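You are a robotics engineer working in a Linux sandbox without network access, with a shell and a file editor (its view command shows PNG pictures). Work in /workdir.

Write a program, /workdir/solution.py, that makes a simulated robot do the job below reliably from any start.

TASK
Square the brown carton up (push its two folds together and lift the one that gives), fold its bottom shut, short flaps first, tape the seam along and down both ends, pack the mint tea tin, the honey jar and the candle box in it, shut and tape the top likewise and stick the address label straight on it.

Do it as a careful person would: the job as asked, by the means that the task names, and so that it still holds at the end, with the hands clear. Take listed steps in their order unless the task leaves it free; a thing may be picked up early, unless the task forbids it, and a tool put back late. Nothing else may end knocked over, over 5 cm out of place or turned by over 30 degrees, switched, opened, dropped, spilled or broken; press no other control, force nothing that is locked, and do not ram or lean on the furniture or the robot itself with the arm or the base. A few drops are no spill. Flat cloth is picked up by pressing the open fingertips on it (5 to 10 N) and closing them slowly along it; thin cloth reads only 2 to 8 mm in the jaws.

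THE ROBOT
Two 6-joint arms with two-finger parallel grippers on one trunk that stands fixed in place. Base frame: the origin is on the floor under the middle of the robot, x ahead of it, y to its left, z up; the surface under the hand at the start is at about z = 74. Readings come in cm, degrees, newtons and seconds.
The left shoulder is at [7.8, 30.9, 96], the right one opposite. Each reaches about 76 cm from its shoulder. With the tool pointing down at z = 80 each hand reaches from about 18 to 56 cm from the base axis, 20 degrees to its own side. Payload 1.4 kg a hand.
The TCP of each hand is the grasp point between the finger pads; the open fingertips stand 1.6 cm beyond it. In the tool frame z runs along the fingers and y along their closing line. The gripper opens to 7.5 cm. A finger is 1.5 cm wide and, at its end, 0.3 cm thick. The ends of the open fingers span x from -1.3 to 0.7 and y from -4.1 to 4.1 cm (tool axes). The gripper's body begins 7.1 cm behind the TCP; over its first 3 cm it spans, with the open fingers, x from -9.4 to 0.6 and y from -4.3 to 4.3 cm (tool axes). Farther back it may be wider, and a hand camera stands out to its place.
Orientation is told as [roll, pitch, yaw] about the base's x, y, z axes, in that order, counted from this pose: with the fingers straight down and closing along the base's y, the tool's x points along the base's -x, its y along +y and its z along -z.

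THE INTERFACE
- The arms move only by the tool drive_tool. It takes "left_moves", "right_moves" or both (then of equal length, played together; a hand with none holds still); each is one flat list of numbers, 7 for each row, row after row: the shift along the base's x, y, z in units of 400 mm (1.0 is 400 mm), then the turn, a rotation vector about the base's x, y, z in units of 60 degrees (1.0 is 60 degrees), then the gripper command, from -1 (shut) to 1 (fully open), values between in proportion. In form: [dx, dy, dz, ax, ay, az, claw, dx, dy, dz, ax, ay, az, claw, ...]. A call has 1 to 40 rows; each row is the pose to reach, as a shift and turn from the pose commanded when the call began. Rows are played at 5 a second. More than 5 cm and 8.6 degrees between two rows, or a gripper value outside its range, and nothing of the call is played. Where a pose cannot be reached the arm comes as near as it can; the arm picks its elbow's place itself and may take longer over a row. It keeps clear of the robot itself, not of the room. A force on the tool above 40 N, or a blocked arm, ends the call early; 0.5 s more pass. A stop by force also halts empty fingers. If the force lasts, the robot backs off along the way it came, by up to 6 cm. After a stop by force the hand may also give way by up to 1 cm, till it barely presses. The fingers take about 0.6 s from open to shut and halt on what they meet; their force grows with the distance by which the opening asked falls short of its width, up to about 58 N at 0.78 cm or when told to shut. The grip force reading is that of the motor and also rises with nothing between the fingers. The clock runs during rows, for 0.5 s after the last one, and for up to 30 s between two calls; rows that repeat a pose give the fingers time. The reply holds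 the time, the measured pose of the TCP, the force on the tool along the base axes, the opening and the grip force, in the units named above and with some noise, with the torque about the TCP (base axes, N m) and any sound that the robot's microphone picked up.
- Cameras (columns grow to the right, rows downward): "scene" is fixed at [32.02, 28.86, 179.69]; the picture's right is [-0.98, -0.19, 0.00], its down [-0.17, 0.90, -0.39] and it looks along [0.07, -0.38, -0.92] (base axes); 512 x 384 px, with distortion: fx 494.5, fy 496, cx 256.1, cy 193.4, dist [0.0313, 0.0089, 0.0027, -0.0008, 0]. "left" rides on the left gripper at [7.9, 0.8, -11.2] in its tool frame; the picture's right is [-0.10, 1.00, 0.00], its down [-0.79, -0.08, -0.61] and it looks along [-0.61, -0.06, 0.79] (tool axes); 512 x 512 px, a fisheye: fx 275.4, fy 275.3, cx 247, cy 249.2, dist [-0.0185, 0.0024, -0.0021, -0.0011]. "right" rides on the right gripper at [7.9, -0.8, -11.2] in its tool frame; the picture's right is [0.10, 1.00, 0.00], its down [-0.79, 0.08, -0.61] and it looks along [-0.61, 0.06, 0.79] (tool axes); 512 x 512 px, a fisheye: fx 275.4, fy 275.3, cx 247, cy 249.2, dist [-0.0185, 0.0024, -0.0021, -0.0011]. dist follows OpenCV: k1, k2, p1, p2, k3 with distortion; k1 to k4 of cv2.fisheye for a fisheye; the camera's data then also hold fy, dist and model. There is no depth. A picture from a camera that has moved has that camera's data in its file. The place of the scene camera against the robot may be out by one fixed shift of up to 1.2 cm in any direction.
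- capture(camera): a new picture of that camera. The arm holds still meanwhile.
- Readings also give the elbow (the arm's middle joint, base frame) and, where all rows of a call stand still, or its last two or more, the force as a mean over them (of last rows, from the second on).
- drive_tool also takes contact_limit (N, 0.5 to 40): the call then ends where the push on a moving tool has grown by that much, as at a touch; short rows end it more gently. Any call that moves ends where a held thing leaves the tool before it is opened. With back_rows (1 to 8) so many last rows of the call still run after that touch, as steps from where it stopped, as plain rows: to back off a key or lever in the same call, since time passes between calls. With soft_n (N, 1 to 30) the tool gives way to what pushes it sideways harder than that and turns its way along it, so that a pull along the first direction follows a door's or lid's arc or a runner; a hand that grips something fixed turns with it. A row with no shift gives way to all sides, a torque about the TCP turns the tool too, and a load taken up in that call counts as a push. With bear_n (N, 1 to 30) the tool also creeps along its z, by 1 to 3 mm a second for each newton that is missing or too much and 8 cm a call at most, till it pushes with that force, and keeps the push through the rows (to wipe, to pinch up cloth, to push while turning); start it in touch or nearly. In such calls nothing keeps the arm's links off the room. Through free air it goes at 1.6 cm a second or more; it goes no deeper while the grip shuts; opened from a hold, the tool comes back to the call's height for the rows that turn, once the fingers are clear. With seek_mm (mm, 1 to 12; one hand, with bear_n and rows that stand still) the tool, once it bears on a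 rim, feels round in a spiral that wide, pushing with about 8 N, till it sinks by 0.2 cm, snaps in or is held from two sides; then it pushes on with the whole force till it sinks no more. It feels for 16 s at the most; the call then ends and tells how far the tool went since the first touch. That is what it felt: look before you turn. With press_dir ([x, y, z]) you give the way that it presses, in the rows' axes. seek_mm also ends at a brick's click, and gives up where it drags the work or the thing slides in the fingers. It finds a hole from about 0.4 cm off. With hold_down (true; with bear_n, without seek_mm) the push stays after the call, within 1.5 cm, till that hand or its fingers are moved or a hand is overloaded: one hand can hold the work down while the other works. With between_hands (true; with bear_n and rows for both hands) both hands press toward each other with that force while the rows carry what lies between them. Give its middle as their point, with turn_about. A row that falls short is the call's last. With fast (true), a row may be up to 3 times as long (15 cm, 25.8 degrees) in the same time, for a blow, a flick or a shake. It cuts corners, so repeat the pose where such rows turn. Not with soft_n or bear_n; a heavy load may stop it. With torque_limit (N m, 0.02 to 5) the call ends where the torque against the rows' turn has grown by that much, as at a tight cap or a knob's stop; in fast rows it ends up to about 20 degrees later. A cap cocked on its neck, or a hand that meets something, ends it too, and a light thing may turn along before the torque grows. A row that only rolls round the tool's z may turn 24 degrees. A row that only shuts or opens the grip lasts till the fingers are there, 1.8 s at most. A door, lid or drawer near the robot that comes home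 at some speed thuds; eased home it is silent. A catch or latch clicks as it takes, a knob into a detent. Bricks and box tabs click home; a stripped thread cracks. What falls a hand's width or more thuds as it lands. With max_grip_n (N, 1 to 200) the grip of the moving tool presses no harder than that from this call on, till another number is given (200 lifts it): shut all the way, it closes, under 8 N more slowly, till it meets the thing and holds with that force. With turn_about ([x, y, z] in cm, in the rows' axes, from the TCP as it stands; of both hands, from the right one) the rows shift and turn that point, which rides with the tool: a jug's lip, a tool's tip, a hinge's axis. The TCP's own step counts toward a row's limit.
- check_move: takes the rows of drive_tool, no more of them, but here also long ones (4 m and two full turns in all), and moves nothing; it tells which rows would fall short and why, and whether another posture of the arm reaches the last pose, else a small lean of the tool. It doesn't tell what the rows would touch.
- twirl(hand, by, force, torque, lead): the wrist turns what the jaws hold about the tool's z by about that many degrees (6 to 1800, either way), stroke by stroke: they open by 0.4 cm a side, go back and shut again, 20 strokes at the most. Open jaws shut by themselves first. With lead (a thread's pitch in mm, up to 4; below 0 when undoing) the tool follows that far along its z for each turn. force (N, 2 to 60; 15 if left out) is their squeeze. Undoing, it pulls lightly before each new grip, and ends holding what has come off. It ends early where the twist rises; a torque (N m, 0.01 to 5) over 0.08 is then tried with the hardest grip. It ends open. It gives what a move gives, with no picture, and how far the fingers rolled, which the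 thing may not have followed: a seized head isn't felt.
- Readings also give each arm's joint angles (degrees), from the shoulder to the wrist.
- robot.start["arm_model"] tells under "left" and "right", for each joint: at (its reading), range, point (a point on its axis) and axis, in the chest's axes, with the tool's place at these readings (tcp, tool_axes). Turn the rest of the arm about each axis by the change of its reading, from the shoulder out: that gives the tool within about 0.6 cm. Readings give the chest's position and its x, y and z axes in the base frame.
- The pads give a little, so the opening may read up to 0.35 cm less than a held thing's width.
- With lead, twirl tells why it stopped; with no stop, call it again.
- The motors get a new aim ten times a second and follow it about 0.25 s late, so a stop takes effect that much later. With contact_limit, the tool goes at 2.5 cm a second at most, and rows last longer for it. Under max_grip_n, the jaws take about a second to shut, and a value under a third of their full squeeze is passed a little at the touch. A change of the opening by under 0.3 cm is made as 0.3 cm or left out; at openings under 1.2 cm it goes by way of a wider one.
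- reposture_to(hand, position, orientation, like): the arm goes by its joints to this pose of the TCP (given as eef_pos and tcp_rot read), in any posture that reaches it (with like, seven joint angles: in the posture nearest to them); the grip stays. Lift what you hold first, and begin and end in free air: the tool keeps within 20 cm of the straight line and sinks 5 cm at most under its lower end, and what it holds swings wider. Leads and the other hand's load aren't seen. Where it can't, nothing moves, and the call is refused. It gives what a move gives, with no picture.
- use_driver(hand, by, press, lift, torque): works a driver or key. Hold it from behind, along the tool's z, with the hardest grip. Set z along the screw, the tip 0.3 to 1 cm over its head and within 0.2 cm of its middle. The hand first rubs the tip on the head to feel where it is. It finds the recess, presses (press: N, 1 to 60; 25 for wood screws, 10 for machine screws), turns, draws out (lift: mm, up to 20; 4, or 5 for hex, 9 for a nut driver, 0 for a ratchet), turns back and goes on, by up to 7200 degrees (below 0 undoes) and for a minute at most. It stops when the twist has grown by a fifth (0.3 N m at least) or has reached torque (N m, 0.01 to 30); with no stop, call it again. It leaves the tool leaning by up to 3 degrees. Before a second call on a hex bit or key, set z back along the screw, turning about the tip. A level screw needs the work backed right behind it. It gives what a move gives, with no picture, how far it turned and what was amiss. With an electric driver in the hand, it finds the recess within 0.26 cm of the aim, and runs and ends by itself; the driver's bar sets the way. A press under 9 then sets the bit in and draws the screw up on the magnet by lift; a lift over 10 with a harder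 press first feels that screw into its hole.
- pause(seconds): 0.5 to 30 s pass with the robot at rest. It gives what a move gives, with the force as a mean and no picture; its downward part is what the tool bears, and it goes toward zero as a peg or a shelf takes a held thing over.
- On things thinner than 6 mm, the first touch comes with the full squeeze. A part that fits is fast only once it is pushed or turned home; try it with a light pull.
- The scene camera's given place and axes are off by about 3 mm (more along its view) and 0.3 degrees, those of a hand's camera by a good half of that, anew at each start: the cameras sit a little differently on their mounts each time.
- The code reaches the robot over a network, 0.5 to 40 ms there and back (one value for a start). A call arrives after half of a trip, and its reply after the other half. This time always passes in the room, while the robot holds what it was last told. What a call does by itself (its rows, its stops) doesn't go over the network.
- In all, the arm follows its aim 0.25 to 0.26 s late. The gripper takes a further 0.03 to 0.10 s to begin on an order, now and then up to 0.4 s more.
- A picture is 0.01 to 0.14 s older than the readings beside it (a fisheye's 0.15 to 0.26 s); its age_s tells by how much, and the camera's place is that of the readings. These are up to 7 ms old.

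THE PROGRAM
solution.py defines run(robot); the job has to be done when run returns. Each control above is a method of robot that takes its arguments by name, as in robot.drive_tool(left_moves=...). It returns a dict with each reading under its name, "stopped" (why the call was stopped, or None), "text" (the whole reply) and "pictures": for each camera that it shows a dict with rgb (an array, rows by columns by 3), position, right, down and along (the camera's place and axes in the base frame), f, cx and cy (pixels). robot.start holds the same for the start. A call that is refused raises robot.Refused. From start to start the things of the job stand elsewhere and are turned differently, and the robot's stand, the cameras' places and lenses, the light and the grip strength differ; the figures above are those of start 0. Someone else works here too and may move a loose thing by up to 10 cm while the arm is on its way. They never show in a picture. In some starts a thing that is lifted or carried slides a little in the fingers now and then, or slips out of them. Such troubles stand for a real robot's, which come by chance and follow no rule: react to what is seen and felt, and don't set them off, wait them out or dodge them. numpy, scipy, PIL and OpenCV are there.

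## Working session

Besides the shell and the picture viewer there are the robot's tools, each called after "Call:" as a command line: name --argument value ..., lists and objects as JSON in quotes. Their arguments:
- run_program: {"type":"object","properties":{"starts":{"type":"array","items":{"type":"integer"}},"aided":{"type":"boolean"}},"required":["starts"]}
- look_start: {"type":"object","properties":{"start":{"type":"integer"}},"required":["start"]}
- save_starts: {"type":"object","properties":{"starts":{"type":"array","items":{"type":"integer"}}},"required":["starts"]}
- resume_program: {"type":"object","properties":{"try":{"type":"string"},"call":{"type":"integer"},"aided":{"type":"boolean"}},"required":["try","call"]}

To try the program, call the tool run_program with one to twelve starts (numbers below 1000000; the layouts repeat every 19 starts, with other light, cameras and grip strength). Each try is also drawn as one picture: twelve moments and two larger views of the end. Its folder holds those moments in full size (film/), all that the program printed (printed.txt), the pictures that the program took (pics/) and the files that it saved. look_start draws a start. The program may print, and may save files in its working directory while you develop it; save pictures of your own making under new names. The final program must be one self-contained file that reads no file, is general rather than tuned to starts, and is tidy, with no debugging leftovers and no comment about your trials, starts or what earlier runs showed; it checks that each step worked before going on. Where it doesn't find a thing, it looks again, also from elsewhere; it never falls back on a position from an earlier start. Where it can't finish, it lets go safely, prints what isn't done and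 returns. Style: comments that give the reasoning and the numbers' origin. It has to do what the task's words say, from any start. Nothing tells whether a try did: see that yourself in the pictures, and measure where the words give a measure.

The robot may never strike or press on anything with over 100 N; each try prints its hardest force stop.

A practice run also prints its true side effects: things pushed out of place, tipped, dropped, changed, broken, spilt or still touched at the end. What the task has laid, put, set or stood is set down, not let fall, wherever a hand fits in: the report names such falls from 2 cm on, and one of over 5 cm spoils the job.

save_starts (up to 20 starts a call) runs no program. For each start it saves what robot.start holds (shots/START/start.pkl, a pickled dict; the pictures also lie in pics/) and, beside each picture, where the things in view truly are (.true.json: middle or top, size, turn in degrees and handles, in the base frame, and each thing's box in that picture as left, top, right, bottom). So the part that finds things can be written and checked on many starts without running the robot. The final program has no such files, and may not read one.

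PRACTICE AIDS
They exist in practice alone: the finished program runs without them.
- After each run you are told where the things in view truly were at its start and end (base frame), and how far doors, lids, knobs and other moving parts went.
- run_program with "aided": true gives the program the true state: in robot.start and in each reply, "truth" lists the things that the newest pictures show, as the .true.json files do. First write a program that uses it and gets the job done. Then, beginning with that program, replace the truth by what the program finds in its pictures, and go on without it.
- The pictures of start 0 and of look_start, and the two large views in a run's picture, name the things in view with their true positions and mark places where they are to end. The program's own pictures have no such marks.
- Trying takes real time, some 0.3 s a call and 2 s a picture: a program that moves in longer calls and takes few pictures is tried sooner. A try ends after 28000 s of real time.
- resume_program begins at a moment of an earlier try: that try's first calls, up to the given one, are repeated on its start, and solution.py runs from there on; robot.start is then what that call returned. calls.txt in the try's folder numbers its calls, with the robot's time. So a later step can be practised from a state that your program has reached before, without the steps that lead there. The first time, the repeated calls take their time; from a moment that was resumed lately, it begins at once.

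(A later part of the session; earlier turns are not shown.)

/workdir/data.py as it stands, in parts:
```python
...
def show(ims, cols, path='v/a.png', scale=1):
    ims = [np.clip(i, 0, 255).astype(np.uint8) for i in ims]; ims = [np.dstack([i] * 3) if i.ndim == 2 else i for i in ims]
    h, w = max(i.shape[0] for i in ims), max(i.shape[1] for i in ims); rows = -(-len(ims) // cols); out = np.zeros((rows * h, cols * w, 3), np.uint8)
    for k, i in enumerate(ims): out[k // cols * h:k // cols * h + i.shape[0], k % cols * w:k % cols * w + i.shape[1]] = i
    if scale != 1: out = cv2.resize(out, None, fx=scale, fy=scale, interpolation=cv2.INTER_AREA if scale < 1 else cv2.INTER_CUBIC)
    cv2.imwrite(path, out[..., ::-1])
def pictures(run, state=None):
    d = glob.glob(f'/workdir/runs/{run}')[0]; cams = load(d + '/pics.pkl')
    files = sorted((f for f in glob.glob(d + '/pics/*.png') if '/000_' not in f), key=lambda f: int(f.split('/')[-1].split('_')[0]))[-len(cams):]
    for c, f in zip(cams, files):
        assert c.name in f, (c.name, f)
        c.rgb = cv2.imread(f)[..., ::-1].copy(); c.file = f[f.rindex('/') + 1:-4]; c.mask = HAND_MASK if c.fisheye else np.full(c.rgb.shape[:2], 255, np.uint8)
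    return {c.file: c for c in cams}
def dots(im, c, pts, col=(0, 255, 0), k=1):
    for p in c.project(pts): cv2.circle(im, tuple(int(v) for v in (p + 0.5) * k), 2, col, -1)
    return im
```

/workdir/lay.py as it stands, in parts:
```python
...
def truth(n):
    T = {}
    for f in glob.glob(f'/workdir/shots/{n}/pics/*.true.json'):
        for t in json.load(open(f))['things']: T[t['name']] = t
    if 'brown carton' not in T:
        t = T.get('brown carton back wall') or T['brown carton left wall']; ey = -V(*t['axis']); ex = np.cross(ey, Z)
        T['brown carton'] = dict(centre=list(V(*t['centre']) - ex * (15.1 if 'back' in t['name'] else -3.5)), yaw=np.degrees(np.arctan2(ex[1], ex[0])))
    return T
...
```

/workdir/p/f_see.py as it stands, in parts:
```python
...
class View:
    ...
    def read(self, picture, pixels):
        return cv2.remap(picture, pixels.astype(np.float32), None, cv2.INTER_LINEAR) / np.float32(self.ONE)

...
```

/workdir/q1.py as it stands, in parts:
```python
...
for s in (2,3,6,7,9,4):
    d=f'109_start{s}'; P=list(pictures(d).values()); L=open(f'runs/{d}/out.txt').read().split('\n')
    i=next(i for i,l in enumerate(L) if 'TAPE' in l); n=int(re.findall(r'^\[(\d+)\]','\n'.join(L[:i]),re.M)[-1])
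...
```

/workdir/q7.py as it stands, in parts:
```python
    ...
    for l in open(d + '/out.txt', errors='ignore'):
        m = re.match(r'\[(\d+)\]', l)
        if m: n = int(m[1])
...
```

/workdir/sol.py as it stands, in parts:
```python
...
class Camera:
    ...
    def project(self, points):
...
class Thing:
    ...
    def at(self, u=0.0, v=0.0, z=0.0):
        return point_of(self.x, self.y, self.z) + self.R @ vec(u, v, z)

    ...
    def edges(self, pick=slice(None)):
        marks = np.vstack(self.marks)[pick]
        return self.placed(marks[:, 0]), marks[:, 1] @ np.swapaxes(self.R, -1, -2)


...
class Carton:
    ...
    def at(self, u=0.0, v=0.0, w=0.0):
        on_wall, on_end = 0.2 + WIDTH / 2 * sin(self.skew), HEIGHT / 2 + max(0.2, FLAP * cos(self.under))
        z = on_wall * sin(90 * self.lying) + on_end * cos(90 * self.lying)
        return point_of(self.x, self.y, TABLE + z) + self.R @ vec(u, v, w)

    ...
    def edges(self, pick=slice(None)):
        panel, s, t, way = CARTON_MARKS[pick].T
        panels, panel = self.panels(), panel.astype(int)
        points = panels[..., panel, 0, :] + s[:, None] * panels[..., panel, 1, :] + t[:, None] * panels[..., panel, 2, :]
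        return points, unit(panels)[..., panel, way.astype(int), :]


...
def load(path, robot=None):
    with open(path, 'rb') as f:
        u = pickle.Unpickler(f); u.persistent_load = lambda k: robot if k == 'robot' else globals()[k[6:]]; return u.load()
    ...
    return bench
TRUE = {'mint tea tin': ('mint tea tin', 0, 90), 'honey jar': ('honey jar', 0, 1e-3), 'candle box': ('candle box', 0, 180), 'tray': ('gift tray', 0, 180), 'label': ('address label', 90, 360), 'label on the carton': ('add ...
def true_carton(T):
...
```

```bash
cd /workdir && cat p/b_robot.py | sed -n 1,304p
```

```text
# ---------------------------------------------------------------- arms

# The joints are springs. These stiffnesses (N m/rad) and the friction in Arm.lead are fitted to the difference
# between commanded and measured joint angles; the gears' give (degrees per N m) and play to the cameras' places.
STIFFNESS = vec(80, 80, 80, 10, 10, 10)
GIVE = vec(0, 0.045, 0.08, 0.53, 0.9, 0)
PLAY = vec(0.14, 0.04, 0, 0.04, 0.08, 0.17)
TRIM_LIMIT = vec(4, 4, 4, 12, 12, 8)      # degrees of extra lead, about 12 N at the fingertips
NO_FORCE = np.zeros(3)
# However far the joints' zeros are out, the position that is read is right in this posture. Measured against known places,
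# the same amends hold everywhere else, as far as they take no more than so many degrees of any joint.
TRUE_POSTURE, MOST_AMENDS = vec(2, 36, 84, 63, 78, 2), 8.6


class Arm:
    """One arm. Joint angles are always those that it reports; poses are where the tool truly is."""

    def __init__(self, name, reply):
        self.name, self.side = name, 1 if name == 'left' else -1
        self.set_offsets(np.zeros(6), np.zeros(3))
        self.eye_shift, self.eye_turn = np.zeros(3), np.eye(3)    # of the camera on its mount
        self.let_go()
        self.read(reply)
        self.rest()
        self.grip = self.gap

    def set_offsets(self, of_joints, of_whole):
        self.offsets, self.shift = of_joints, of_whole
        self.amends = forward(self.side, TRUE_POSTURE)[0] - forward(self.side, self.bent(TRUE_POSTURE))[0]

    def let_go(self):
        self.cargo = None                 # what it carries, as it last stood, and the tool's pose in that thing's frame
        self.held = np.zeros((0, 4))      # balls (x, y, z, radius) that fill what it carries, in the tool frame
        self.load = (0, np.zeros(3))      # that thing's weight and centre of mass

    def read(self, reply):
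        angles = Rotation.from_euler('xyz', reply[self.name + '_tcp_rot'], degrees=True)
        self.reading = vec(*reply[self.name + '_eef_pos']), angles.as_matrix() @ DOWN
        # Both are rounded, so their mean is finer than either. The third of the seven joints never moves.
        self.q = (inverse(self.side, *self.reading) + np.delete(reply[self.name + '_joint angles'], 2)) / 2
        self.gap = reply[self.name + '_finger_gap']

    def rest(self):
        """Takes the place where the arm stands as its aim, as the robot does after a stop."""
        self.command, self.aim = self.reading, self.q.copy()
        self.heading, self.trim = np.zeros(6), np.zeros(6)

    def bent(self, q):
        return q + self.offsets + GIVE * weight_torques(q + self.offsets)

    def amending(self, q, by):
        p, R = forward(self.side, q)
        turns = inverse(self.side, p + by, R) - q
        return turns * MOST_AMENDS / np.maximum(abs(turns).max(-1, keepdims=True), MOST_AMENDS)

    def true(self, q):
        q = self.bent(q)
        return q + self.amending(q, self.amends)

    def pose_at(self, q):
        p, R = forward(self.side, self.true(q))
        return p + self.shift, R

    @property
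    def pose(self):
        return self.pose_at(self.q)

    @property
    def goal(self):
        return self.pose_at(self.aim)

    @property
    def tip(self):
        p, R = self.pose
        return p + R @ TIP

    @property
    def lag(self):
        """How far the fingertips stand from their aim: the surest sign of contact on these soft arms."""
        p, R = self.goal
        return self.tip - p - R @ TIP

    def margin(self, q):
        """Degrees to the nearest joint limit, which binds the true and the reported angle, or to a stretched elbow."""
        low, high = np.sort([q, self.true(q)], 0)
        return np.minimum(np.minimum(low - Q_MIN, Q_MAX - high).min(-1) - 1.5, low[..., 2] - 34)

    def solve(self, p, R):
        true = inverse(self.side, p - self.shift, R)
        q = true + self.amending(true, -self.amends)
        for _ in range(2):
            q = true - self.amending(q, self.amends)
        q = q - GIVE * weight_torques(q) - self.offsets
        return q, self.margin(q)

    def lead(self, q, heading, push):
        """How far the command must lie beyond q for the arm to get there and push with this force (and torque)."""
        p, R, joints, axes = chain(self.side, q + self.offsets)

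        def torques(point, force):
            return vec(*[np.cross(point - joint, force) @ axis for joint, axis in zip(joints, axes)]) / 100

        wanted = torques(p, push[:3]) + torques(p + R @ self.load[1], Z * self.load[0])
        if len(push) == 6:
            wanted += np.array(axes) @ push[3:] / 100
        # Friction grows with the weight that a joint bears.
        borne = weight_torques(q + self.offsets)
        friction = vec(0.3, 0.25, 0.3, 0.5, 0.58, 0.55) + vec(0, 0.11, 0.11, 0.4, 1.2, 0) * abs(borne)
        return np.degrees(wanted / STIFFNESS) + heading * friction + vec(0, 0, -0.2, 0, 0, 0) + self.trim


class Rig:
    """The robot's controls in terms of true poses and of forces."""

    def __init__(self, robot):
        self.robot = robot
        self.left, self.right = self.arms = Arm('left', robot.start), Arm('right', robot.start)
        self.scene_shift, self.scene_turn = np.zeros(3), np.eye(3)

    def other(self, arm):
        return self.right if arm is self.left else self.left

    def capture(self, name):
        return Camera(name, self.robot.capture(camera=name)['pictures'][name], self)

    def play(self, rows, **options):
        """Runs {arm: [(joint angles, force), ...]}, all lists equally long."""
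        commands = {}
        for arm, own in rows.items():
            before, heading, commands[arm] = arm.aim, arm.heading, []
            for q, push in own:
                # Friction turns round as soon as a joint has gone a tenth of a degree the other way.
                heading = np.clip(heading + (q - before) / 0.1, -1, 1)
                ahead = np.clip(q + arm.lead(q, heading, push), Q_MIN + 0.3, Q_MAX - 0.3)
                commands[arm].append((forward(arm.side, ahead), q, heading))
                before = q
        # The lead may stretch a row beyond the 5 cm and 8.6 degrees that are allowed.
        sequence, last = [], {arm: arm.command for arm in rows}
        for row in zip(*commands.values()):
            row = dict(zip(rows, row))
            count = max(steps_between(last[arm], row[arm][0], 4.9, 8.4) for arm in rows)
            parts = {arm: between(last[arm], row[arm][0], count) for arm in rows}
            sequence += [{arm: (parts[arm][i], *row[arm][1:]) for arm in rows} for i in range(count)]
            last = {arm: row[arm][0] for arm in rows}
        while sequence:
            # A call has up to 40 rows. Its turns count from its start, and would flip round at 180 degrees.
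            turns = [max(norm(rotvec(row[arm][0][1] @ arm.command[1].T)) for arm in rows) for row in sequence[:40]]
            count = next((i for i, turn in enumerate(turns) if turn > 165), 40)
            self.drive(sequence[:count], options)
            sequence = sequence[count:]

    def drive(self, part, options):
        moves = {}
        for arm in part[0]:
            p0, R0 = arm.command
            poses = [row[arm][0] for row in part]
            moves[arm.name + '_moves'] = [float(v) for p, R in poses
                                          for v in (*(p - p0) / 40, *rotvec(R @ R0.T) / 60, arm.grip / 3.75 - 1)]
        try:
            # A row that falls short would leave the commanded pose unknown, so the robot is asked first.
            answer = self.robot.check_move(**moves)['text']
            if 'fall short' in answer:
                raise Unreachable(answer)
            reply = self.robot.drive_tool(**moves, **options)
        except self.robot.Refused as refusal:
            raise Stopped(str(refusal))
        for arm in self.arms:
            arm.read(reply)
        why = reply['stopped'] or ' '.join(line for line in reply['text'].split('\n') if 'out of reach' in line)
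        if why:
            # A stop also makes the arm that held still give up its command.
            for arm in self.arms if reply['stopped'] else part[0]:
                arm.rest()
            raise Lost(why) if 'left the tool' in why else Stopped(why)
        for arm in part[0]:
            arm.command, arm.aim, arm.heading = part[-1][arm]

    def play_easing(self, rows, times, **options):
        """The robot's guard goes by the command, which lies beyond a hand that pushes. Where it objects, that hand eases off."""
        for _ in range(times):
            try:
                return self.play(rows, **options)
            except Unreachable as why:
                rows = {arm: [(q, force * (0.75 if f'{arm.name} hand would fall' in str(why) else 1)) for q, force in own]
                        for arm, own in rows.items()}
        self.play(rows, **options)

    def restate(self, arm):
        """Rows count from the last command. Where the robot's idea of that differs from ours, this tells it outright."""
        p, R = arm.command
        with suppress(self.robot.Refused):
            arm.read(self.robot.reposture_to(hand=arm.name, position=p.tolist(), like=np.insert(arm.q, 2, 0).tolist(),
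                                             orientation=Rotation.from_matrix(R @ DOWN).as_euler('xyz', degrees=True).tolist()))

    def follow(self, paths, step=1.0, hold=0, steer=(), **options):
        """Takes each arm in {arm: [(position, rotation[, force]), ...]} through its poses, in straight lines.

        Arms in steer make up for their lag every third row, and so overcome a resistance that isn't known.
        """
        rows, last = {arm: [] for arm in paths}, {arm: arm.goal for arm in paths}
        for poses in zip(*paths.values()):
            count = max(steps_between(last[arm], pose, step, min(3 * step + 1.5, 7)) for arm, pose in zip(paths, poses))
            for arm, pose in zip(paths, poses):
                for p, R in between(last[arm], pose, count):
                    q, margin = arm.solve(p, R)
                    if margin < -1:
                        raise Trouble(f'the {arm.name} arm cannot reach {p.round()}')
                    rows[arm].append((q, pose[2] if len(pose) > 2 else NO_FORCE))
                last[arm] = pose
        rows = {arm: own + own[-1:] * hold for arm, own in rows.items()}
        total = len(next(iter(rows.values())))
        chunk = 3 if steer else total
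        for i in range(0, total, chunk):
            self.play_easing({arm: own[i:i + chunk] for arm, own in rows.items()}, 2 * (chunk < 9), **options)
            for arm in steer:
                if norm(arm.lag) > 3:
                    raise Trouble(f'the {arm.name} hand is held up')
                arm.trim = np.clip(arm.trim + 0.8 * (arm.aim - arm.q), -TRIM_LIMIT, TRIM_LIMIT)

    def move(self, arm, *poses, **options):
        self.follow({arm: poses}, **options)

    def shift(self, arm, by, **options):
        p, R = arm.goal
        self.move(arm, (p + by, R), **options)

    def settle(self, arm):
        """Works off the few millimetres by which an arm comes to rest beside its aim."""
        for _ in range(3):
            if norm(arm.lag) < 0.15:
                break
            arm.trim = np.clip(arm.trim + 0.8 * (arm.aim - arm.q), -TRIM_LIMIT, TRIM_LIMIT)
            self.move(arm, arm.goal, hold=1)

    def jaws(self, arm, gap, **options):
        arm.grip = float(np.clip(gap, 0, 7.5))
        self.move(arm, arm.goal, hold=6 if gap == 0 else 3, **options)


# ---------------------------------------------------------------- cameras

# What the shut gripper covers of its own camera's picture, and the fisheye's image circle.
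GRIPPER_OUTLINE = np.array([(245, 200), (272, 243), (316, 298), (330, 335), (388, 338), (388, 422), (338, 457), (338, 512),
                            (156, 512), (156, 457), (104, 422), (104, 338), (162, 335), (176, 295), (218, 243)])
HAND_MASK = cv2.fillPoly(cv2.circle(np.zeros((512, 512), np.uint8), (247, 249), 292, 255, -1), [GRIPPER_OUTLINE], 0)


class Camera:
    """One picture with the lens and the place that it was taken from."""

    def __init__(self, name, data, rig):
        self.name, self.rgb = name, data['rgb']
        self.focal, self.centre = vec(data['f'], data.get('fy', data['f'])), vec(data['cx'], data['cy'])
        self.lens, self.fisheye = vec(*data.get('dist', [0] * 5)), data.get('model') == 'fisheye'
        u, _, vt = np.linalg.svd(np.column_stack([data['right'], data['down'], data['along']]))
        self.given = vec(*data['position']), u @ vt
        self.postures = {arm.name: (arm.q - PLAY * arm.heading, arm.gap) for arm in rig.arms}
        self.mask = HAND_MASK if self.fisheye else np.full(self.rgb.shape[:2], 255, np.uint8)
        for arm in rig.arms:
            if arm.name == name:
                p, R = arm.reading
                self.given = (self.given[0] - p) @ R, R.T @ self.given[1]
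        self.place(rig)

    def place(self, rig):
        """Sets the camera's true pose from the rig's calibration."""
        if self.name == 'scene':
            self.p, self.R = self.given[0] + rig.scene_shift, rig.scene_turn @ self.given[1]
        else:
            arm = getattr(rig, self.name)
            p, R = arm.pose_at(self.postures[self.name][0])
            self.p, self.R = p + R @ (self.given[0] + arm.eye_shift), R @ arm.eye_turn @ self.given[1]

    def distort(self, x, y):
        k = self.lens
        r2 = x * x + y * y
        gain = 1 + r2 * (k[0] + r2 * (k[1] + r2 * k[4]))
        return np.stack([x * gain + 2 * k[2] * x * y + k[3] * (r2 + 2 * x * x), y * gain + k[2] * (r2 + 2 * y * y) + 2 * k[3] * x * y], -1)

    def stretch(self, angle):
        k, a2 = self.lens, angle * angle
        return 1 + a2 * (k[0] + a2 * (k[1] + a2 * (k[2] + a2 * k[3])))

    def project(self, points):
        c = (points - self.p) @ self.R
        if self.fisheye:
            r = np.hypot(c[..., 0], c[..., 1]) + 1e-9
            angle = np.minimum(np.arctan2(r, c[..., 2]), 1.4)
            return c[..., :2] * (angle * self.stretch(angle) / r)[..., None] * self.focal + self.centre
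        depth = np.maximum(c[..., 2], 1)
        return self.distort(np.clip(c[..., 0] / depth, -2, 2), np.clip(c[..., 1] / depth, -2, 2)) * self.focal + self.centre

    def rays(self, pixels):
        """Unit vectors toward these pixels, in the camera's axes."""
        seen = (pixels - self.centre) / self.focal
        if self.fisheye:
            r = angle = norm(seen) + 1e-9
            for _ in range(6):
                angle = r / self.stretch(angle)
            return np.c_[seen * (np.sin(angle) / r)[:, None], np.cos(angle)]
        ideal = seen
        for _ in range(6):
            ideal = ideal + seen - self.distort(*ideal.T)
        return unit(np.c_[ideal, np.ones(len(ideal))])
```

```bash
cd /workdir && cat p/f_see.py && grep -n "LABEL" -B1 -A3 p/e_things.py && cat q8.py && awk '/MARK tape2/,/MARK label/' runs/141_start3040/out.txt | cut -c1-170 | head -70
```

```text
# ---------------------------------------------------------------- seeing

def hidden(eye, points, boxes):
    """Whether a box stands between the eye and each point. The boxes count as a little smaller than they are."""
    start = points + unit(eye - points) * 0.3
    blocked = np.zeros(points.shape[:-1], bool)
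    for centre, R, half in boxes:
        a, way = (start - centre) @ R, (eye - start) @ R + 1e-9
        reach = np.sign(way) * np.maximum(half - 0.3, 0.02)
        blocked |= np.maximum(((-reach - a) / way).max(-1), 0) < np.minimum(((reach - a) / way).min(-1), 1)
    return blocked


class View:
    """A picture prepared for fitting models to it. Some forty are needed at once, so they are kept in 16-bit fixed point."""

    ONE = 4096

    def __init__(self, camera, rig):
        self.camera = camera
        free, rgb = self.free_of_robot(rig), camera.rgb.astype(np.float32)
        self.free = np.int16(free * self.ONE)
        # The table, which fills most of the picture, gives the camera's brightness and colour cast.
        light = np.log(cv2.GaussianBlur(rgb, (0, 0), 1) + 12) @ np.float32([[1 / 3, 1, 0], [1 / 3, -1, 1], [1 / 3, 0, -1]])
        table = camera.project(grid(range(28, 58, 2), range(-60, 30, 2), [TABLE]))[None]
        table = self.read(light * self.ONE, table)[self.read(self.free, table) > 0.9]
        self.tint = np.int16((light - np.median(table[table[:, 1] > 0.15] if len(table) > 30 else light[free], 0)) * self.ONE)
        # Edges as vectors of twice their angle, so that opposite gradients add up and grain cancels out.
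        smooth = np.sqrt(cv2.GaussianBlur(rgb, (0, 0), 0.8))
        gx, gy = cv2.Sobel(smooth, -1, 1, 0), cv2.Sobel(smooth, -1, 0, 1)
        energy = (gx * gx + gy * gy).sum(-1)
        scale = self.free / (energy + cv2.GaussianBlur(energy, (0, 0), 2) + 4 * np.median(energy[free]))
        self.edges = np.int16(np.dstack([(gy * gy - gx * gx).sum(-1) * scale, -2 * (gx * gy).sum(-1) * scale]))
        self.blurred = {}

    def free_of_robot(self, rig):
        camera = self.camera
        mask = camera.mask.copy()
        boxes = BODY[1:] if camera.name == 'scene' else []
        for arm in rig.arms:
            q, gap = camera.postures[arm.name]
            if arm.name != camera.name:
                boxes = boxes + link_boxes(arm.side, arm.true(q), gap, arm.shift)
            elif gap > 1:
                # Each finger moves about 22 pixels for each cm that it opens.
                for half, side in ((GRIPPER_OUTLINE[:8], 1), (GRIPPER_OUTLINE[8:], -1)):
                    cv2.fillConvexPoly(mask, cv2.convexHull(np.int32([*half, *(half + (side * 11 * gap, 0))])), 0)
        for centre, R, half in boxes:
            corners = centre + grid(*[(-1, 0, 1)] * 3) * (half + 0.5) @ R.T
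            ahead = unit(corners - camera.p) @ camera.R[:, 2] > 0.2
            if ahead.sum() > 2:
                cv2.fillConvexPoly(mask, cv2.convexHull(np.int32(camera.project(corners[ahead]))), 0)
        return cv2.erode(mask, np.ones((5, 5)), borderValue=0) > 0

    def read(self, picture, pixels):
        return cv2.remap(picture, pixels.astype(np.float32), None, cv2.INTER_LINEAR) / np.float32(self.ONE)

    def sees(self, points, boxes):
        return self.read(self.free, self.camera.project(points)[None])[0] * ~hidden(self.camera.p, points, boxes)

    def edge_match(self, points, directions, blur):
        """About 1 where the picture has an edge at the point and along the direction, about 0 in grain."""
        if blur not in self.blurred:
            self.blurred[blur] = cv2.GaussianBlur(self.edges, (0, 0), blur)
        pixels = self.camera.project(points)
        way = unit(self.camera.project(points + directions * 0.1) - pixels + 1e-6)
        found = self.read(self.blurred[blur], pixels) * (1.3 + 0.5 * blur)
        return found[..., 0] * (way[..., 0] ** 2 - way[..., 1] ** 2) + found[..., 1] * 2 * way[..., 0] * way[..., 1]

    def tint_match(self, points, tints):
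        pixels = self.camera.project(points)
        off = (self.read(self.tint, pixels) - tints) / TINT_SPREAD
        free = self.read(self.free, pixels)
        return np.exp(-dot(off, off) / 2) * free, free


def peak(candidates, scores):
    """The middle of the candidates that score nearly best."""
    return candidates[scores >= scores.max() - 0.05 * np.ptp(scores)].mean(0)


def colour_score(views, thing):
    if not thing.spots:
        return 0
    points = thing.placed(np.vstack(list(thing.spots.values())))
    tints = np.vstack([[TINTS[name]] * len(own) for name, own in thing.spots.items()])
    match, seen = sum(np.array(view.tint_match(points, tints)) for view in views)
    return (match / (seen + 1)).mean(-1)


def edge_score(views, model, boxes, blur, samples):
    """A function that tells for an array of models how well the edges are found that are in sight as this one stands.

    A score of 0.5 means that most of them are.
    """
    seen = np.array([view.sees(model.edges()[0], boxes + model.boxes()) > 0.9 for view in views])
    pick = np.random.default_rng(0).permutation(np.flatnonzero(seen.any(0)))[:samples]
    seen = seen[:, pick]

    def score(models):
        points, directions = np.broadcast_arrays(*models.edges(pick))
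        found = [view.edge_match(points[:, own], directions[:, own], blur).sum(1) for view, own in zip(views, seen) if own.any()]
        return sum(found, np.zeros(len(points))) / max(seen.sum(), 12)

    return score


def vary(model, reach, score, tries):
    """The model with the fields named in reach changed, by no more than that, so that its score is highest."""
    now, span = vec(*[getattr(model, name) for name in reach]), vec(*reach.values())
    best, least = search(lambda x: -score(replace(model, **dict(zip(reach, x.T)))), now - span, now + span, tries, 3)
    return replace(model, **dict(zip(reach, best))), -least


def locate(views, model, far, turn, others=(), **more):
    """Finds a thing within far cm and turn degrees of where the model has it; more: other fields to fit, and by how much.

    Returns the fitted model and its score.
    """
    if model.name == JAR.name and not model.tip:
        turn = 0      # it looks the same from all sides
    boxes, guesses = boxes_of(others), [model]
    radius = norm((model.edges()[0] - model.at())[:, :2]).max()

    def taken(models):
        """A thing does not stand in another one: the tin's lid is as golden as the jar's."""
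        return box_distance(models.at(0, 0, 4), boxes) < 0.7

    if far > 2:
        steps, turns = np.arange(-far, far, 1.3), np.linspace(-turn, turn, 1 + 2 * round(turn * radius / 90))
        places = grid(model.x + steps, model.y + steps, model.yaw + turns)
        by_edges, scores = edge_score(views, model, boxes, 5, 50), []
        for part in np.array_split(places, 1 + len(places) // 3000):
            models = replace(model, x=part[:, 0], y=part[:, 1], yaw=part[:, 2])
            scores.append((colour_score(views, models) if model.spots else by_edges(models)) - taken(models))
        scores, guesses = np.concatenate(scores), []
        # Creases and print look much like edges, so the best few places all get a closer look.
        for _ in range(3 if model.spots else 5):
            x, y, yaw = places[scores.argmax()]
            guesses.append(replace(model, x=x, y=y, yaw=yaw))
            scores[norm(places[:, :2] - (x, y)) < 3] = -9
    reach, fits = dict(x=2, y=2, yaw=min(turn, 200 / radius), **more), []
    for guess in guesses:
        points = guess.edges()[0]
        near = sorted(views, key=lambda view: -view.sees(points, boxes).mean() / norm(view.camera.p - guess.at()))[:6]
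        by_edges = edge_score(near, guess, boxes, 3.5, 70)
        guess = vary(guess, reach, lambda models: by_edges(models) + colour_score(near, models) / 2, 700)[0]
        guess, score = vary(guess, {name: span * 0.3 for name, span in reach.items()}, edge_score(near, guess, boxes, 2, 120), 150)
        fits.append((score + colour_score(near, replace(guess, x=vec(guess.x))) - taken(guess), guess, near))
    _, model, near = max(fits, key=lambda fit: fit[0])
    model, score = vary(model, {name: span * 0.12 for name, span in reach.items()}, edge_score(near, model, boxes, 1, 400), 100)
    return model, 0 if taken(model) else score


def flap_angle(views, carton, name, low, high):
    """The angle in this range at which the pictures show the flap's edges best, and its score."""
    panel = 4 + (SHORT + LONG).index(name)
    angles = np.arange(low, high + 1, 1.5)
    points, directions = replace(carton, **{name: angles}).edges(CARTON_MARKS[:, 0] == panel)
    boxes = [solid for i, solid in enumerate(carton.boxes()) if i != panel]
    others = np.delete(carton.panels(), panel, 0)
    outlines = others[:, None, 0] + rectangle(0, 0, 0, 2, 2, 0.1)[:, 0, :2] @ others[:, 1:]
    found = seen = 0
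    for view in views:
        # An edge counts for little where another panel explains it.
        worth = cv2.polylines(np.full_like(view.free, view.ONE), np.int32(view.camera.project(outlines) + 0.5), True, 0.3 * view.ONE, 5)
        weights = view.sees(points.reshape(-1, 3), boxes).reshape(len(angles), -1) * view.read(worth, view.camera.project(points))
        found, seen = found + (view.edge_match(points, directions, 2) * weights).sum(1), seen + weights.sum(1)
    score = found / np.maximum(seen, 0.4 * len(views) * points.shape[1])
    # Where the pictures show little, the angle that was expected is the likelier one.
    best = (score + 0.12 * np.exp(-((angles - getattr(carton, name)) / 15) ** 2)).argmax()
    return angles[best], score[best]
85-# The label lies on its feeder and stands 2.4 cm out over its near end.
86:LABEL = Thing('label', [box((2.6, 0, 3.7), (11.8, 12, 7.4)), box((0, 0, 7.3), (11.4, 7.6, 0.3))], [rectangle(0, 0, 7.5, 11.4, 7.6, 1)],
87-              {'white': grid([-5.2, -1.5, 2, 5.2], [-3.3, 3.3], [7.5]), 'black': grid([0, 3.5, 7.2], [-4.9, 4.9], [4, 7.3])})
88:STUCK_LABEL = Thing('label on the carton', [], [rectangle(0, 0, 0, 11.4, 7.6, 1)], {'white': LABEL.spots['white'] * (1, 1, 0)})
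89-# The tape gun lies on its side: handle, roll and roller.
90-GUN = Thing('tape gun', [box((-9.1, -1.65, 2.9), (12.4, 2.4, 3.2)), box((11, -3.2, 2.9), (8.5, 4, 5.6), rz(-35))]
91-            + [box((3.65, 1.05, 2.9), (10, 4.3, 5), rz(turn)) for turn in (0, 45, 90, 135)],
from data import *
import sys
ims = []
d = f'runs/{sys.argv[1]}'; n = int(sys.argv[2])
bench = load(d + '/state_survey.pkl')[0]; cams = list(pictures(d[5:]).values())
i = max(k for k, c in enumerate(cams) if c.n <= n + 1); own = cams[i - 2:i + 1]
show([c.rgb for c in own], 3)
MARK tape2 call 1409 cpu 109 clock None
[1411] l 40.2 -5.5 96.6 e 0.2 0.0 0.0 F -6 3 -2 | rt=99 Bt=90 lt=90 ft=90 th=88 43.8 -14.5 79.0 y-55 t90
[1414] r 34.3 -33.1 94.7 e -0.1 0.0 0.2 F 2 -2 0 | Bt=90 rt=99 lt=90 ft=90 th=88 43.8 -14.5 79.0 y-55 t90
  LOOK carton 37.2 -18.9 -54.8 skew 91 moved -0.3 0.3 0.4 score 0.41 err -0.3 0.3 0.0 0.2
[1418] l 28.4 45.0 103.5 e 0.1 0.1 0.2 F 3 1 2 | Bt=90 rt=99 ft=90 lt=90 th=88 43.8 -14.5 79.0 y-55 t90
[1420] r 27.4 -45.9 104.0 e 0.1 0.1 0.0 F 0 1 -2 | Bt=90 rt=99 ft=90 lt=90 th=88 43.8 -14.5 79.0 y-55 t90
      m 17 c 0.9      m 10 c 5.0      m 7 c 3.7      m 24 c 7.2      m 24 c 1.3  label left [-8.5  0.9 24.6] 4
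      m 2 c 3.0      m 7 c 3.2      m 10 c 3.4      m -29 c 9.0      m -25 c 2.7  label right [16.4  0.6 12.5] 2277
[1422] l 45.7 19.4 81.5 e 0.1 0.2 -0.1 F 2 1 -4 | Bt=90 rt=99 lt=90 ft=90 th=88 43.8 -14.5 79.0 y-55 t90
  LOOK label 56.2 16.4 -17.7  moved 2.4 -0.6 -0.6 score 0.50 err 2.4 -0.7 0.0 -0.7
      m 18 c 0.9      m 11 c 5.1      m 12 c 5.3      m 23 c 7.2      m 23 c 1.3  label left [-8.3  0.6 22.8] 2
      m 16 c -0.2      m 16 c -2.1      m 15 c -2.9      m -67 c 3.1      m -61 c -1.6  label right [45.  -0.2  8. ] 2943
[1426] l 48.1 18.9 81.5 e 0.4 0.3 0.1 F -1 2 3 | Bt=90 rt=99 lt=90 ft=90 th=88 43.8 -14.5 79.0 y-55 t90
  LOOK label 55.7 16.4 -17.9  moved -0.5 0.0 -0.2 score 0.59 err 1.9 -0.6 0.0 -0.9
[1430] l 48.1 18.8 81.5 e 0.3 0.2 0.2 F -2 2 3 | Bt=90 rt=99 lt=90 ft=90 th=88 43.8 -14.5 79.0 y-55 t90
[1432] l 48.1 18.8 81.5 e 0.3 0.1 0.1 F 0 1 3 | Bt=90 rt=99 lt=90 ft=90 th=88 43.8 -14.5 79.0 y-55 t90
[1434] l 48.1 18.8 81.5 e 0.2 -0.0 0.1 F 1 1 2 | Bt=90 rt=99 lt=90 ft=90 th=88 43.8 -14.5 79.0 y-55 t90
[1436] l 48.1 18.8 81.5 e 0.0 0.0 -0.0 F 1 0 3 | Bt=90 rt=99 lt=90 ft=90 th=88 43.8 -14.5 79.0 y-55 t90
[1438] l 49.7 18.3 81.5 e -0.5 0.0 -0.2 F -2 2 2 | Bt=90 rt=99 lt=90 ft=90 th=88 43.8 -14.5 79.0 y-55 t90
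[1440] l 51.4 17.8 81.5 e -0.1 -0.0 0.1 F -2 1 4 | Bt=90 rt=99 lt=90 ft=90 th=88 43.8 -14.5 79.0 y-55 t90
[1442] l 51.4 17.8 81.5 e 0.0 -0.0 -0.0 F -5 3 3 gap 0.74 | Bt=90 rt=99 lt=90 ft=90 th=88 43.8 -14.5 79.0 y-55 t90
[1444] l 41.6 20.7 86.9 e -0.0 0.0 0.0 F 0 -0 -0 | Bt=90 rt=99 lt=90 ft=90 th=88 43.8 -14.5 79.0 y-55 t90 !! stopped in row 13 (left hand): the held thing left the tool; 
  !! RETRY stopped in row 13 (left hand): the held thing left the tool; the commanded pose is now the measured one ['lay_label', 'move', 'follow', 'play_easing', 'play', 
[1446] l 28.4 45.0 103.5 e 0.3 0.2 0.3 F 0 -0 -3 | Bt=90 rt=99 ft=90 lt=90 th=88 43.8 -14.5 79.0 y-55 t90
[1448] r 27.4 -45.9 104.0 e -0.0 -0.1 0.0 F -0 0 -1 | Bt=90 rt=99 ft=90 lt=90 th=88 43.8 -14.5 79.0 y-55 t90
[1450] l 40.0 -6.0 97.2 e -0.1 -0.2 -0.2 F -6 3 -2 | lt=90 ft=90 Bt=90 rt=99 th=88 43.8 -14.5 79.0 y-55 t90
[1453] r 33.5 -33.7 95.1 e -0.2 -0.1 -0.1 F 0 1 2 | lt=90 Bt=90 rt=99 ft=90 th=88 43.8 -14.5 79.0 y-55 t90
  LOOK carton 37.3 -18.9 -54.5 skew 91 moved 0.1 -0.0 0.3 score 0.39 err -0.2 0.3 0.0 0.5
[1457] l 28.4 45.0 103.5 e 0.1 -0.1 -0.0 F 3 1 2 | Bt=90 rt=99 ft=90 lt=90 th=88 43.8 -14.5 79.0 y-55 t90
[1459] r 27.4 -45.9 104.0 e -0.0 -0.1 0.2 F -1 -1 -3 | Bt=90 rt=99 ft=90 lt=90 th=88 43.8 -14.5 79.0 y-55 t90
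      m 17 c 1.0      m 9 c 5.1      m 10 c 4.9      m 23 c 7.3      m 23 c 1.4  label left [-7.6  0.8 22.7] 2
      m 3 c 3.2      m 9 c 3.0      m 16 c 4.3      m -32 c 9.0      m -28 c 2.6  label right [18.6  0.3 11.3] 2304
[1461] l 44.9 20.0 81.1 e 0.0 0.0 0.0 F 1 -1 -3 | Bt=90 rt=99 lt=90 ft=90 th=88 43.8 -14.5 79.0 y-55 t90 !! stopped in row 21 (left hand): the force on the tool passed it
  !! RETRY stopped in row 21 (left hand): the force on the tool passed its limit at 42 N (the readings are from after the stop); the commanded pose is now the measured on
[1463] l 28.4 45.0 103.5 e 0.1 0.2 0.2 F -0 -0 -3 | Bt=90 rt=99 ft=90 lt=90 th=88 43.8 -14.5 79.0 y-55 t90 !! None stops so far: 1, the hardest at 42 N
[1465] r 27.4 -45.9 104.0 e -0.0 0.0 0.0 F 4 -3 4 | Bt=90 rt=99 ft=90 lt=90 th=88 43.8 -14.5 79.0 y-55 t90 !! None stops so far: 1, the hardest at 42 N
[1467] l 40.9 -5.7 96.6 e -0.2 0.2 -0.3 F -6 3 -2 | lt=90 ft=90 Bt=90 rt=99 th=88 43.8 -14.5 79.0 y-55 t90 !! None stops so far: 1, the hardest at 42 N
[1470] r 33.9 -32.7 95.8 e -0.0 -0.0 -0.1 F 0 -1 2 | Bt=90 lt=90 rt=99 ft=90 th=88 43.8 -14.5 79.0 y-55 t90 !! None stops so far: 1, the hardest at 42 N
  LOOK carton 37.3 -18.9 -54.7 skew 91 moved -0.0 0.0 -0.2 score 0.42 err -0.2 0.4 0.0 0.3
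[1474] l 28.4 45.0 103.5 e 0.0 0.1 -0.2 F 3 0 3 | Bt=90 rt=99 ft=90 lt=90 th=88 43.8 -14.5 79.0 y-55 t90 !! None stops so far: 1, the hardest at 42 N
[1476] r 27.4 -45.9 104.0 e 0.0 0.0 0.2 F 1 0 -2 | Bt=90 rt=99 ft=90 lt=90 th=88 43.8 -14.5 79.0 y-55 t90 !! None stops so far: 1, the hardest at 42 N
      m 17 c 0.9      m 10 c 5.1      m 11 c 5.0      m 23 c 7.2      m 23 c 1.3  label left [-8.2  1.  22.7] 2
      m 4 c 3.1      m 10 c 3.1      m 16 c 4.5      m -32 c 9.0      m -28 c 2.6  label right [18.9  0.4 12. ] 2303
[1478] l 47.6 19.0 81.5 e 0.8 0.3 1.6 F -2 1 6 | Bt=90 rt=99 lt=90 ft=90 th=88 43.8 -14.5 79.0 y-55 t90 !! None stops so far: 1, the hardest at 42 N
  LOOK label 49.6 19.7 -15.4  moved -6.0 3.3 2.5 score 0.70 err 0.3 0.0 0.0 -3.4
      m 21 c 0.6      m 14 c 2.9      m 2 c 0.9      m 24 c 6.9      m 24 c 1.0  label left [-11.3   0.2  28.4] 9
      m 9 c -3.1      m 7 c -3.6      m 1 c -3.7      m -43 c 6.1      m -43 c 0.2  label right [19.2 -0.5  8. ] 2979
[1482] l 41.4 22.0 81.5 e -0.1 0.2 -0.3 F 0 -2 -4 | Bt=90 rt=99 lt=90 ft=90 th=88 43.8 -14.5 79.0 y-55 t90 !! None stops so far: 1, the hardest at 42 N
  LOOK label 50.6 19.5 -12.0  moved 1.0 -0.2 3.3 score 0.61 err 1.4 -0.2 0.0 -0.0
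[1486] l 42.8 21.1 81.5 e -0.1 0.2 -0.2 F -0 1 4 | Bt=90 rt=99 lt=90 ft=90 th=88 43.8 -14.5 79.0 y-55 t90 !! None stops so far: 1, the hardest at 42 N
[1488] l 42.8 21.1 81.5 e 0.4 0.2 0.2 F 0 2 4 | Bt=90 rt=99 lt=90 ft=90 th=88 43.8 -14.5 79.0 y-55 t90 !! None stops so far: 1, the hardest at 42 N
[1490] l 42.8 21.1 81.5 e 0.4 0.2 0.2 F 0 1 1 | Bt=90 rt=99 lt=90 ft=90 th=88 43.8 -14.5 79.0 y-55 t90 !! None stops so far: 1, the hardest at 42 N
[1492] l 42.8 21.1 81.5 e 0.2 0.2 0.0 F 1 2 2 | Bt=90 rt=99 lt=90 ft=90 th=88 43.8 -14.5 79.0 y-55 t90 !! None stops so far: 1, the hardest at 42 N
[1494] l 44.5 20.8 81.5 e -0.4 -0.0 -0.2 F -1 1 4 | Bt=90 rt=99 lt=90 ft=90 th=88 43.8 -14.5 79.0 y-55 t90 !! None stops so far: 1, the hardest at 42 N
[1496] l 46.2 20.4 81.5 e -0.8 -0.2 -0.5 F -3 1 4 | Bt=90 rt=99 lt=90 ft=90 th=88 43.8 -14.5 79.0 y-55 t90 !! None stops so far: 1, the hardest at 42 N
[1498] l 46.2 20.4 81.5 e -0.9 -0.4 0.0 F -14 7 10 gap 1.06 | Bt=90 rt=99 lt=90 ft=90 th=88 43.8 -14.5 79.0 y-55 t90 !! None stops so far: 1, the hardest at 42 N
[1500] l 36.4 22.5 87.5 e 0.6 0.1 0.5 F 3 -2 -2 | Bt=90 rt=99 lt=90 ft=90 th=88 43.8 -14.5 79.0 y-55 t90 !! None stops so far: 1, the hardest at 42 N
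[1502] l 34.4 -19.7 95.6 e -0.2 0.1 -0.1 F -3 5 -1 | Bt=90 lt=90 ft=90 rt=99 th=88 43.8 -14.5 79.0 y-55 t90 !! None stops so far: 1, the hardest at 42 N
[1504] l 34.4 -19.7 95.6 e -0.2 0.1 -0.1 F -1 2 1 | Bt=90 lt=90 ft=90 rt=99 th=88 43.8 -14.5 79.0 y-55 t90 !! None stops so far: 1, the hardest at 42 N
[1506] l 34.4 -19.7 95.6 e 0.1 -0.2 0.5 F 0 0 2 | Bt=90 lt=90 ft=90 rt=99 th=88 43.8 -14.5 79.0 y-55 t90 !! None stops so far: 1, the hardest at 42 N
[1508] l 34.4 -19.7 95.6 e -0.0 -0.1 0.2 F -0 -0 2 | Bt=90 lt=90 ft=90 rt=99 th=88 43.8 -14.5 79.0 y-55 t90 !! None stops so far: 1, the hardest at 42 N
[1510] l 32.5 -17.0 84.9 e -0.1 0.1 1.0 F -1 1 5 | lt=90 Bt=90 ft=90 rt=99 th=88 43.9 -14.7 79.0 y-55 t90 !! None stops so far: 1, the hardest at 42 N
[1512] l 32.5 -17.0 84.9 e -0.2 0.2 0.5 F 1 -1 2 | lt=90 Bt=90 ft=90 rt=99 th=88 43.9 -14.7 79.0 y-55 t90 !! None stops so far: 1, the hardest at 42 N
[1514] l 31.6 -15.8 85.2 e -0.1 0.2 0.1 F 2 -4 -2 | lt=90 Bt=90 ft=90 rt=99 th=88 43.9 -14.7 79.0 y-55 t90 !! None stops so far: 1, the hardest at 42 N
[1516] l 30.2 -13.7 85.7 e -0.3 0.5 -0.3 F 2 -3 -1 | lt=90 Bt=90 ft=90 rt=99 th=88 43.9 -14.7 79.0 y-55 t90 !! None stops so far: 1, the hardest at 42 N
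[1518] l 28.5 -11.3 89.7 e -0.1 0.3 0.0 F 2 -3 -1 | lt=90 Bt=90 ft=90 rt=99 th=88 43.9 -14.7 79.0 y-55 t90 !! None stops so far: 1, the hardest at 42 N
MARK label call 1518 cpu 117 clock 1533.0
```

```bash
cd /workdir && cat data.py && cat > /tmp/q.py <<'E'
from data import *
import re
ims=[]
for d,n in (('141_start3040',1424),('141_start3077',None),('141_start3052',None)):
    cams = list(pictures(d).values())
    if n is None:
        t=open(f'runs/{d}/out.txt').read(); t=t[:t.rindex('LOOK label ', 0, t.index('MARK label'))]; n=int(re.findall(r'\[(\d+)\]',t)[-1])+2
    i = max(k for k, c in enumerate(cams) if c.n <= n); own = cams[i - 1:i + 1]
    ims += [c.rgb for c in own]
show(ims, 2)
E
PYTHONPATH=. python3 /tmp/q.py; grep -n -i "feeder\|label" runs/141_start3040/*.txt | grep -v out.txt | cut -c1-250 | head -20; ls shots | head -30
```

```text
from sol import *
import glob, json
def rundir(n): return f'/workdir/runs/{79 if n < 10 else 80:03d}_start{n}'
def calib(n): return load(f'/workdir/cal/{n}.pkl')
def show(ims, cols, path='v/a.png', scale=1):
    ims = [np.clip(i, 0, 255).astype(np.uint8) for i in ims]; ims = [np.dstack([i] * 3) if i.ndim == 2 else i for i in ims]
    h, w = max(i.shape[0] for i in ims), max(i.shape[1] for i in ims); rows = -(-len(ims) // cols); out = np.zeros((rows * h, cols * w, 3), np.uint8)
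    for k, i in enumerate(ims): out[k // cols * h:k // cols * h + i.shape[0], k % cols * w:k % cols * w + i.shape[1]] = i
    if scale != 1: out = cv2.resize(out, None, fx=scale, fy=scale, interpolation=cv2.INTER_AREA if scale < 1 else cv2.INTER_CUBIC)
    cv2.imwrite(path, out[..., ::-1])
def pictures(run, state=None):
    d = glob.glob(f'/workdir/runs/{run}')[0]; cams = load(d + '/pics.pkl')
    files = sorted((f for f in glob.glob(d + '/pics/*.png') if '/000_' not in f), key=lambda f: int(f.split('/')[-1].split('_')[0]))[-len(cams):]
    for c, f in zip(cams, files):
        assert c.name in f, (c.name, f)
        c.rgb = cv2.imread(f)[..., ::-1].copy(); c.file = f[f.rindex('/') + 1:-4]; c.mask = HAND_MASK if c.fisheye else np.full(c.rgb.shape[:2], 255, np.uint8)
    return {c.file: c for c in cams}
def dots(im, c, pts, col=(0, 255, 0), k=1):
    for p in c.project(pts): cv2.circle(im, tuple(int(v) for v in (p + 0.5) * k), 2, col, -1)
    return im
0
1
10
11
12
13
14
15
16
17
18
2
3
4
5
6
7
8
9Traceback (most recent call last):
  File "/tmp/q.py", line 1, in <module>
    from data import *
  File "/workdir/data.py", line 1, in <module>
    from sol import *
  File "/workdir/sol.py", line 11, in <module>
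    import cv2
ModuleNotFoundError: No module named 'cv2'
```

View /workdir/v/a.png

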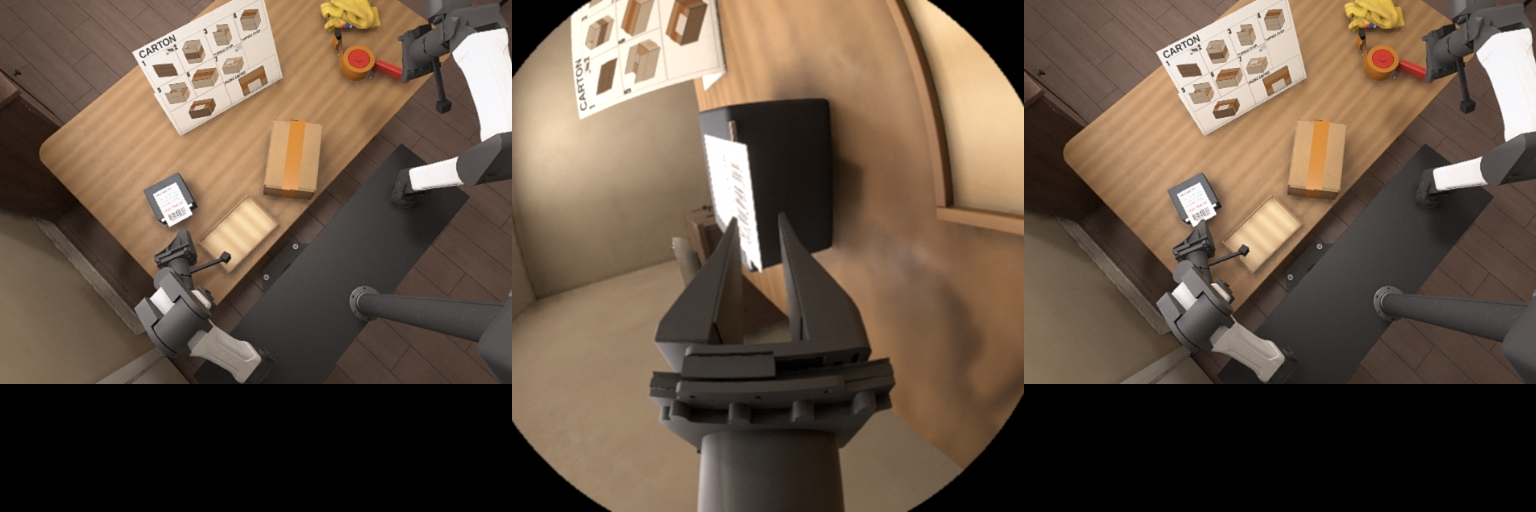

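```bash
cd /workdir && echo $PYTHONPATH; cat > ql.py <<'E'
from data import *
import re, sys
ims=[]
for d in sys.argv[1:]:
    bench = load(f'runs/{d}/state_tape2.pkl')[0]
    cams = list(pictures(d).values())
    t=open(f'runs/{d}/out.txt').read(); t=t[:t.index('LOOK label ', t.index('MARK tape2'))]; n=int(re.findall(r'\[(\d+)\]',t)[-1])+2
    i = max(k for k, c in enumerate(cams) if c.n <= n); own = cams[i - 1:i + 1]
    label = bench.things['label']
    print(d, label.x, label.y, label.z, label.yaw, own[-1].truth['address label'], bench.gauge)
    for c in own:
        k=4 if c.name=='scene' else 2
        im = cv2.resize(c.rgb,None,fx=k,fy=k,interpolation=cv2.INTER_CUBIC)
        dots(im,c,label.edges()[0],(0,255,0),k); dots(im,c,c.found.edges()[0],(255,0,0),k)
        u,v=(c.project(label.at())*k).astype(int); u=np.clip(u,220,im.shape[1]-220); v=np.clip(v,220,im.shape[0]-220)
        ims.append(im[v-220:v+220,u-220:u+220])
show(ims, 4)
E
python3 ql.py 141_start3040 141_start3077 141_start3052 141_start3042
```

```text
141_start3040 53.813492419570004 16.912110315218364 74.0 -17.05860254333976 {'name': 'address label', 'centre': [53.9, 17.1, 81.5], 'size': [7.6, 11.4, 0.0], 'yaw': -107.0, 'tilt': 0, 'foot_top_z': [81.4, 81.6]} [-0.2 -0.1  0.   0. ]
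141_start3077 49.34277803446119 16.8364688597419 74.0 -0.13579785966717556 {'name': 'address label', 'centre': [49.4, 17.0, 81.5], 'size': [7.6, 11.4, 0.0], 'yaw': -90.0, 'tilt': 0, 'foot_top_z': [81.4, 81.6]} [-0.1 -0.1  0.  -0. ]
141_start3052 49.45762969176175 25.51584628908656 74.0 5.725292626497813 {'name': 'address label', 'centre': [49.5, 25.7, 81.5], 'size': [7.6, 11.4, 0.0], 'yaw': -84.0, 'tilt': 0, 'foot_top_z': [81.4, 81.6]} [ 0. -0.  0.  0.]
141_start3042 42.373656533667926 10.767738827374654 74.0 17.356236421764123 {'name': 'address label', 'centre': [42.4, 10.8, 81.5], 'size': [7.6, 11.4, 0.0], 'yaw': -73.0, 'tilt': 0, 'foot_top_z': [81.4, 81.6]} [-0.  -0.1  0.  -0. ]
```

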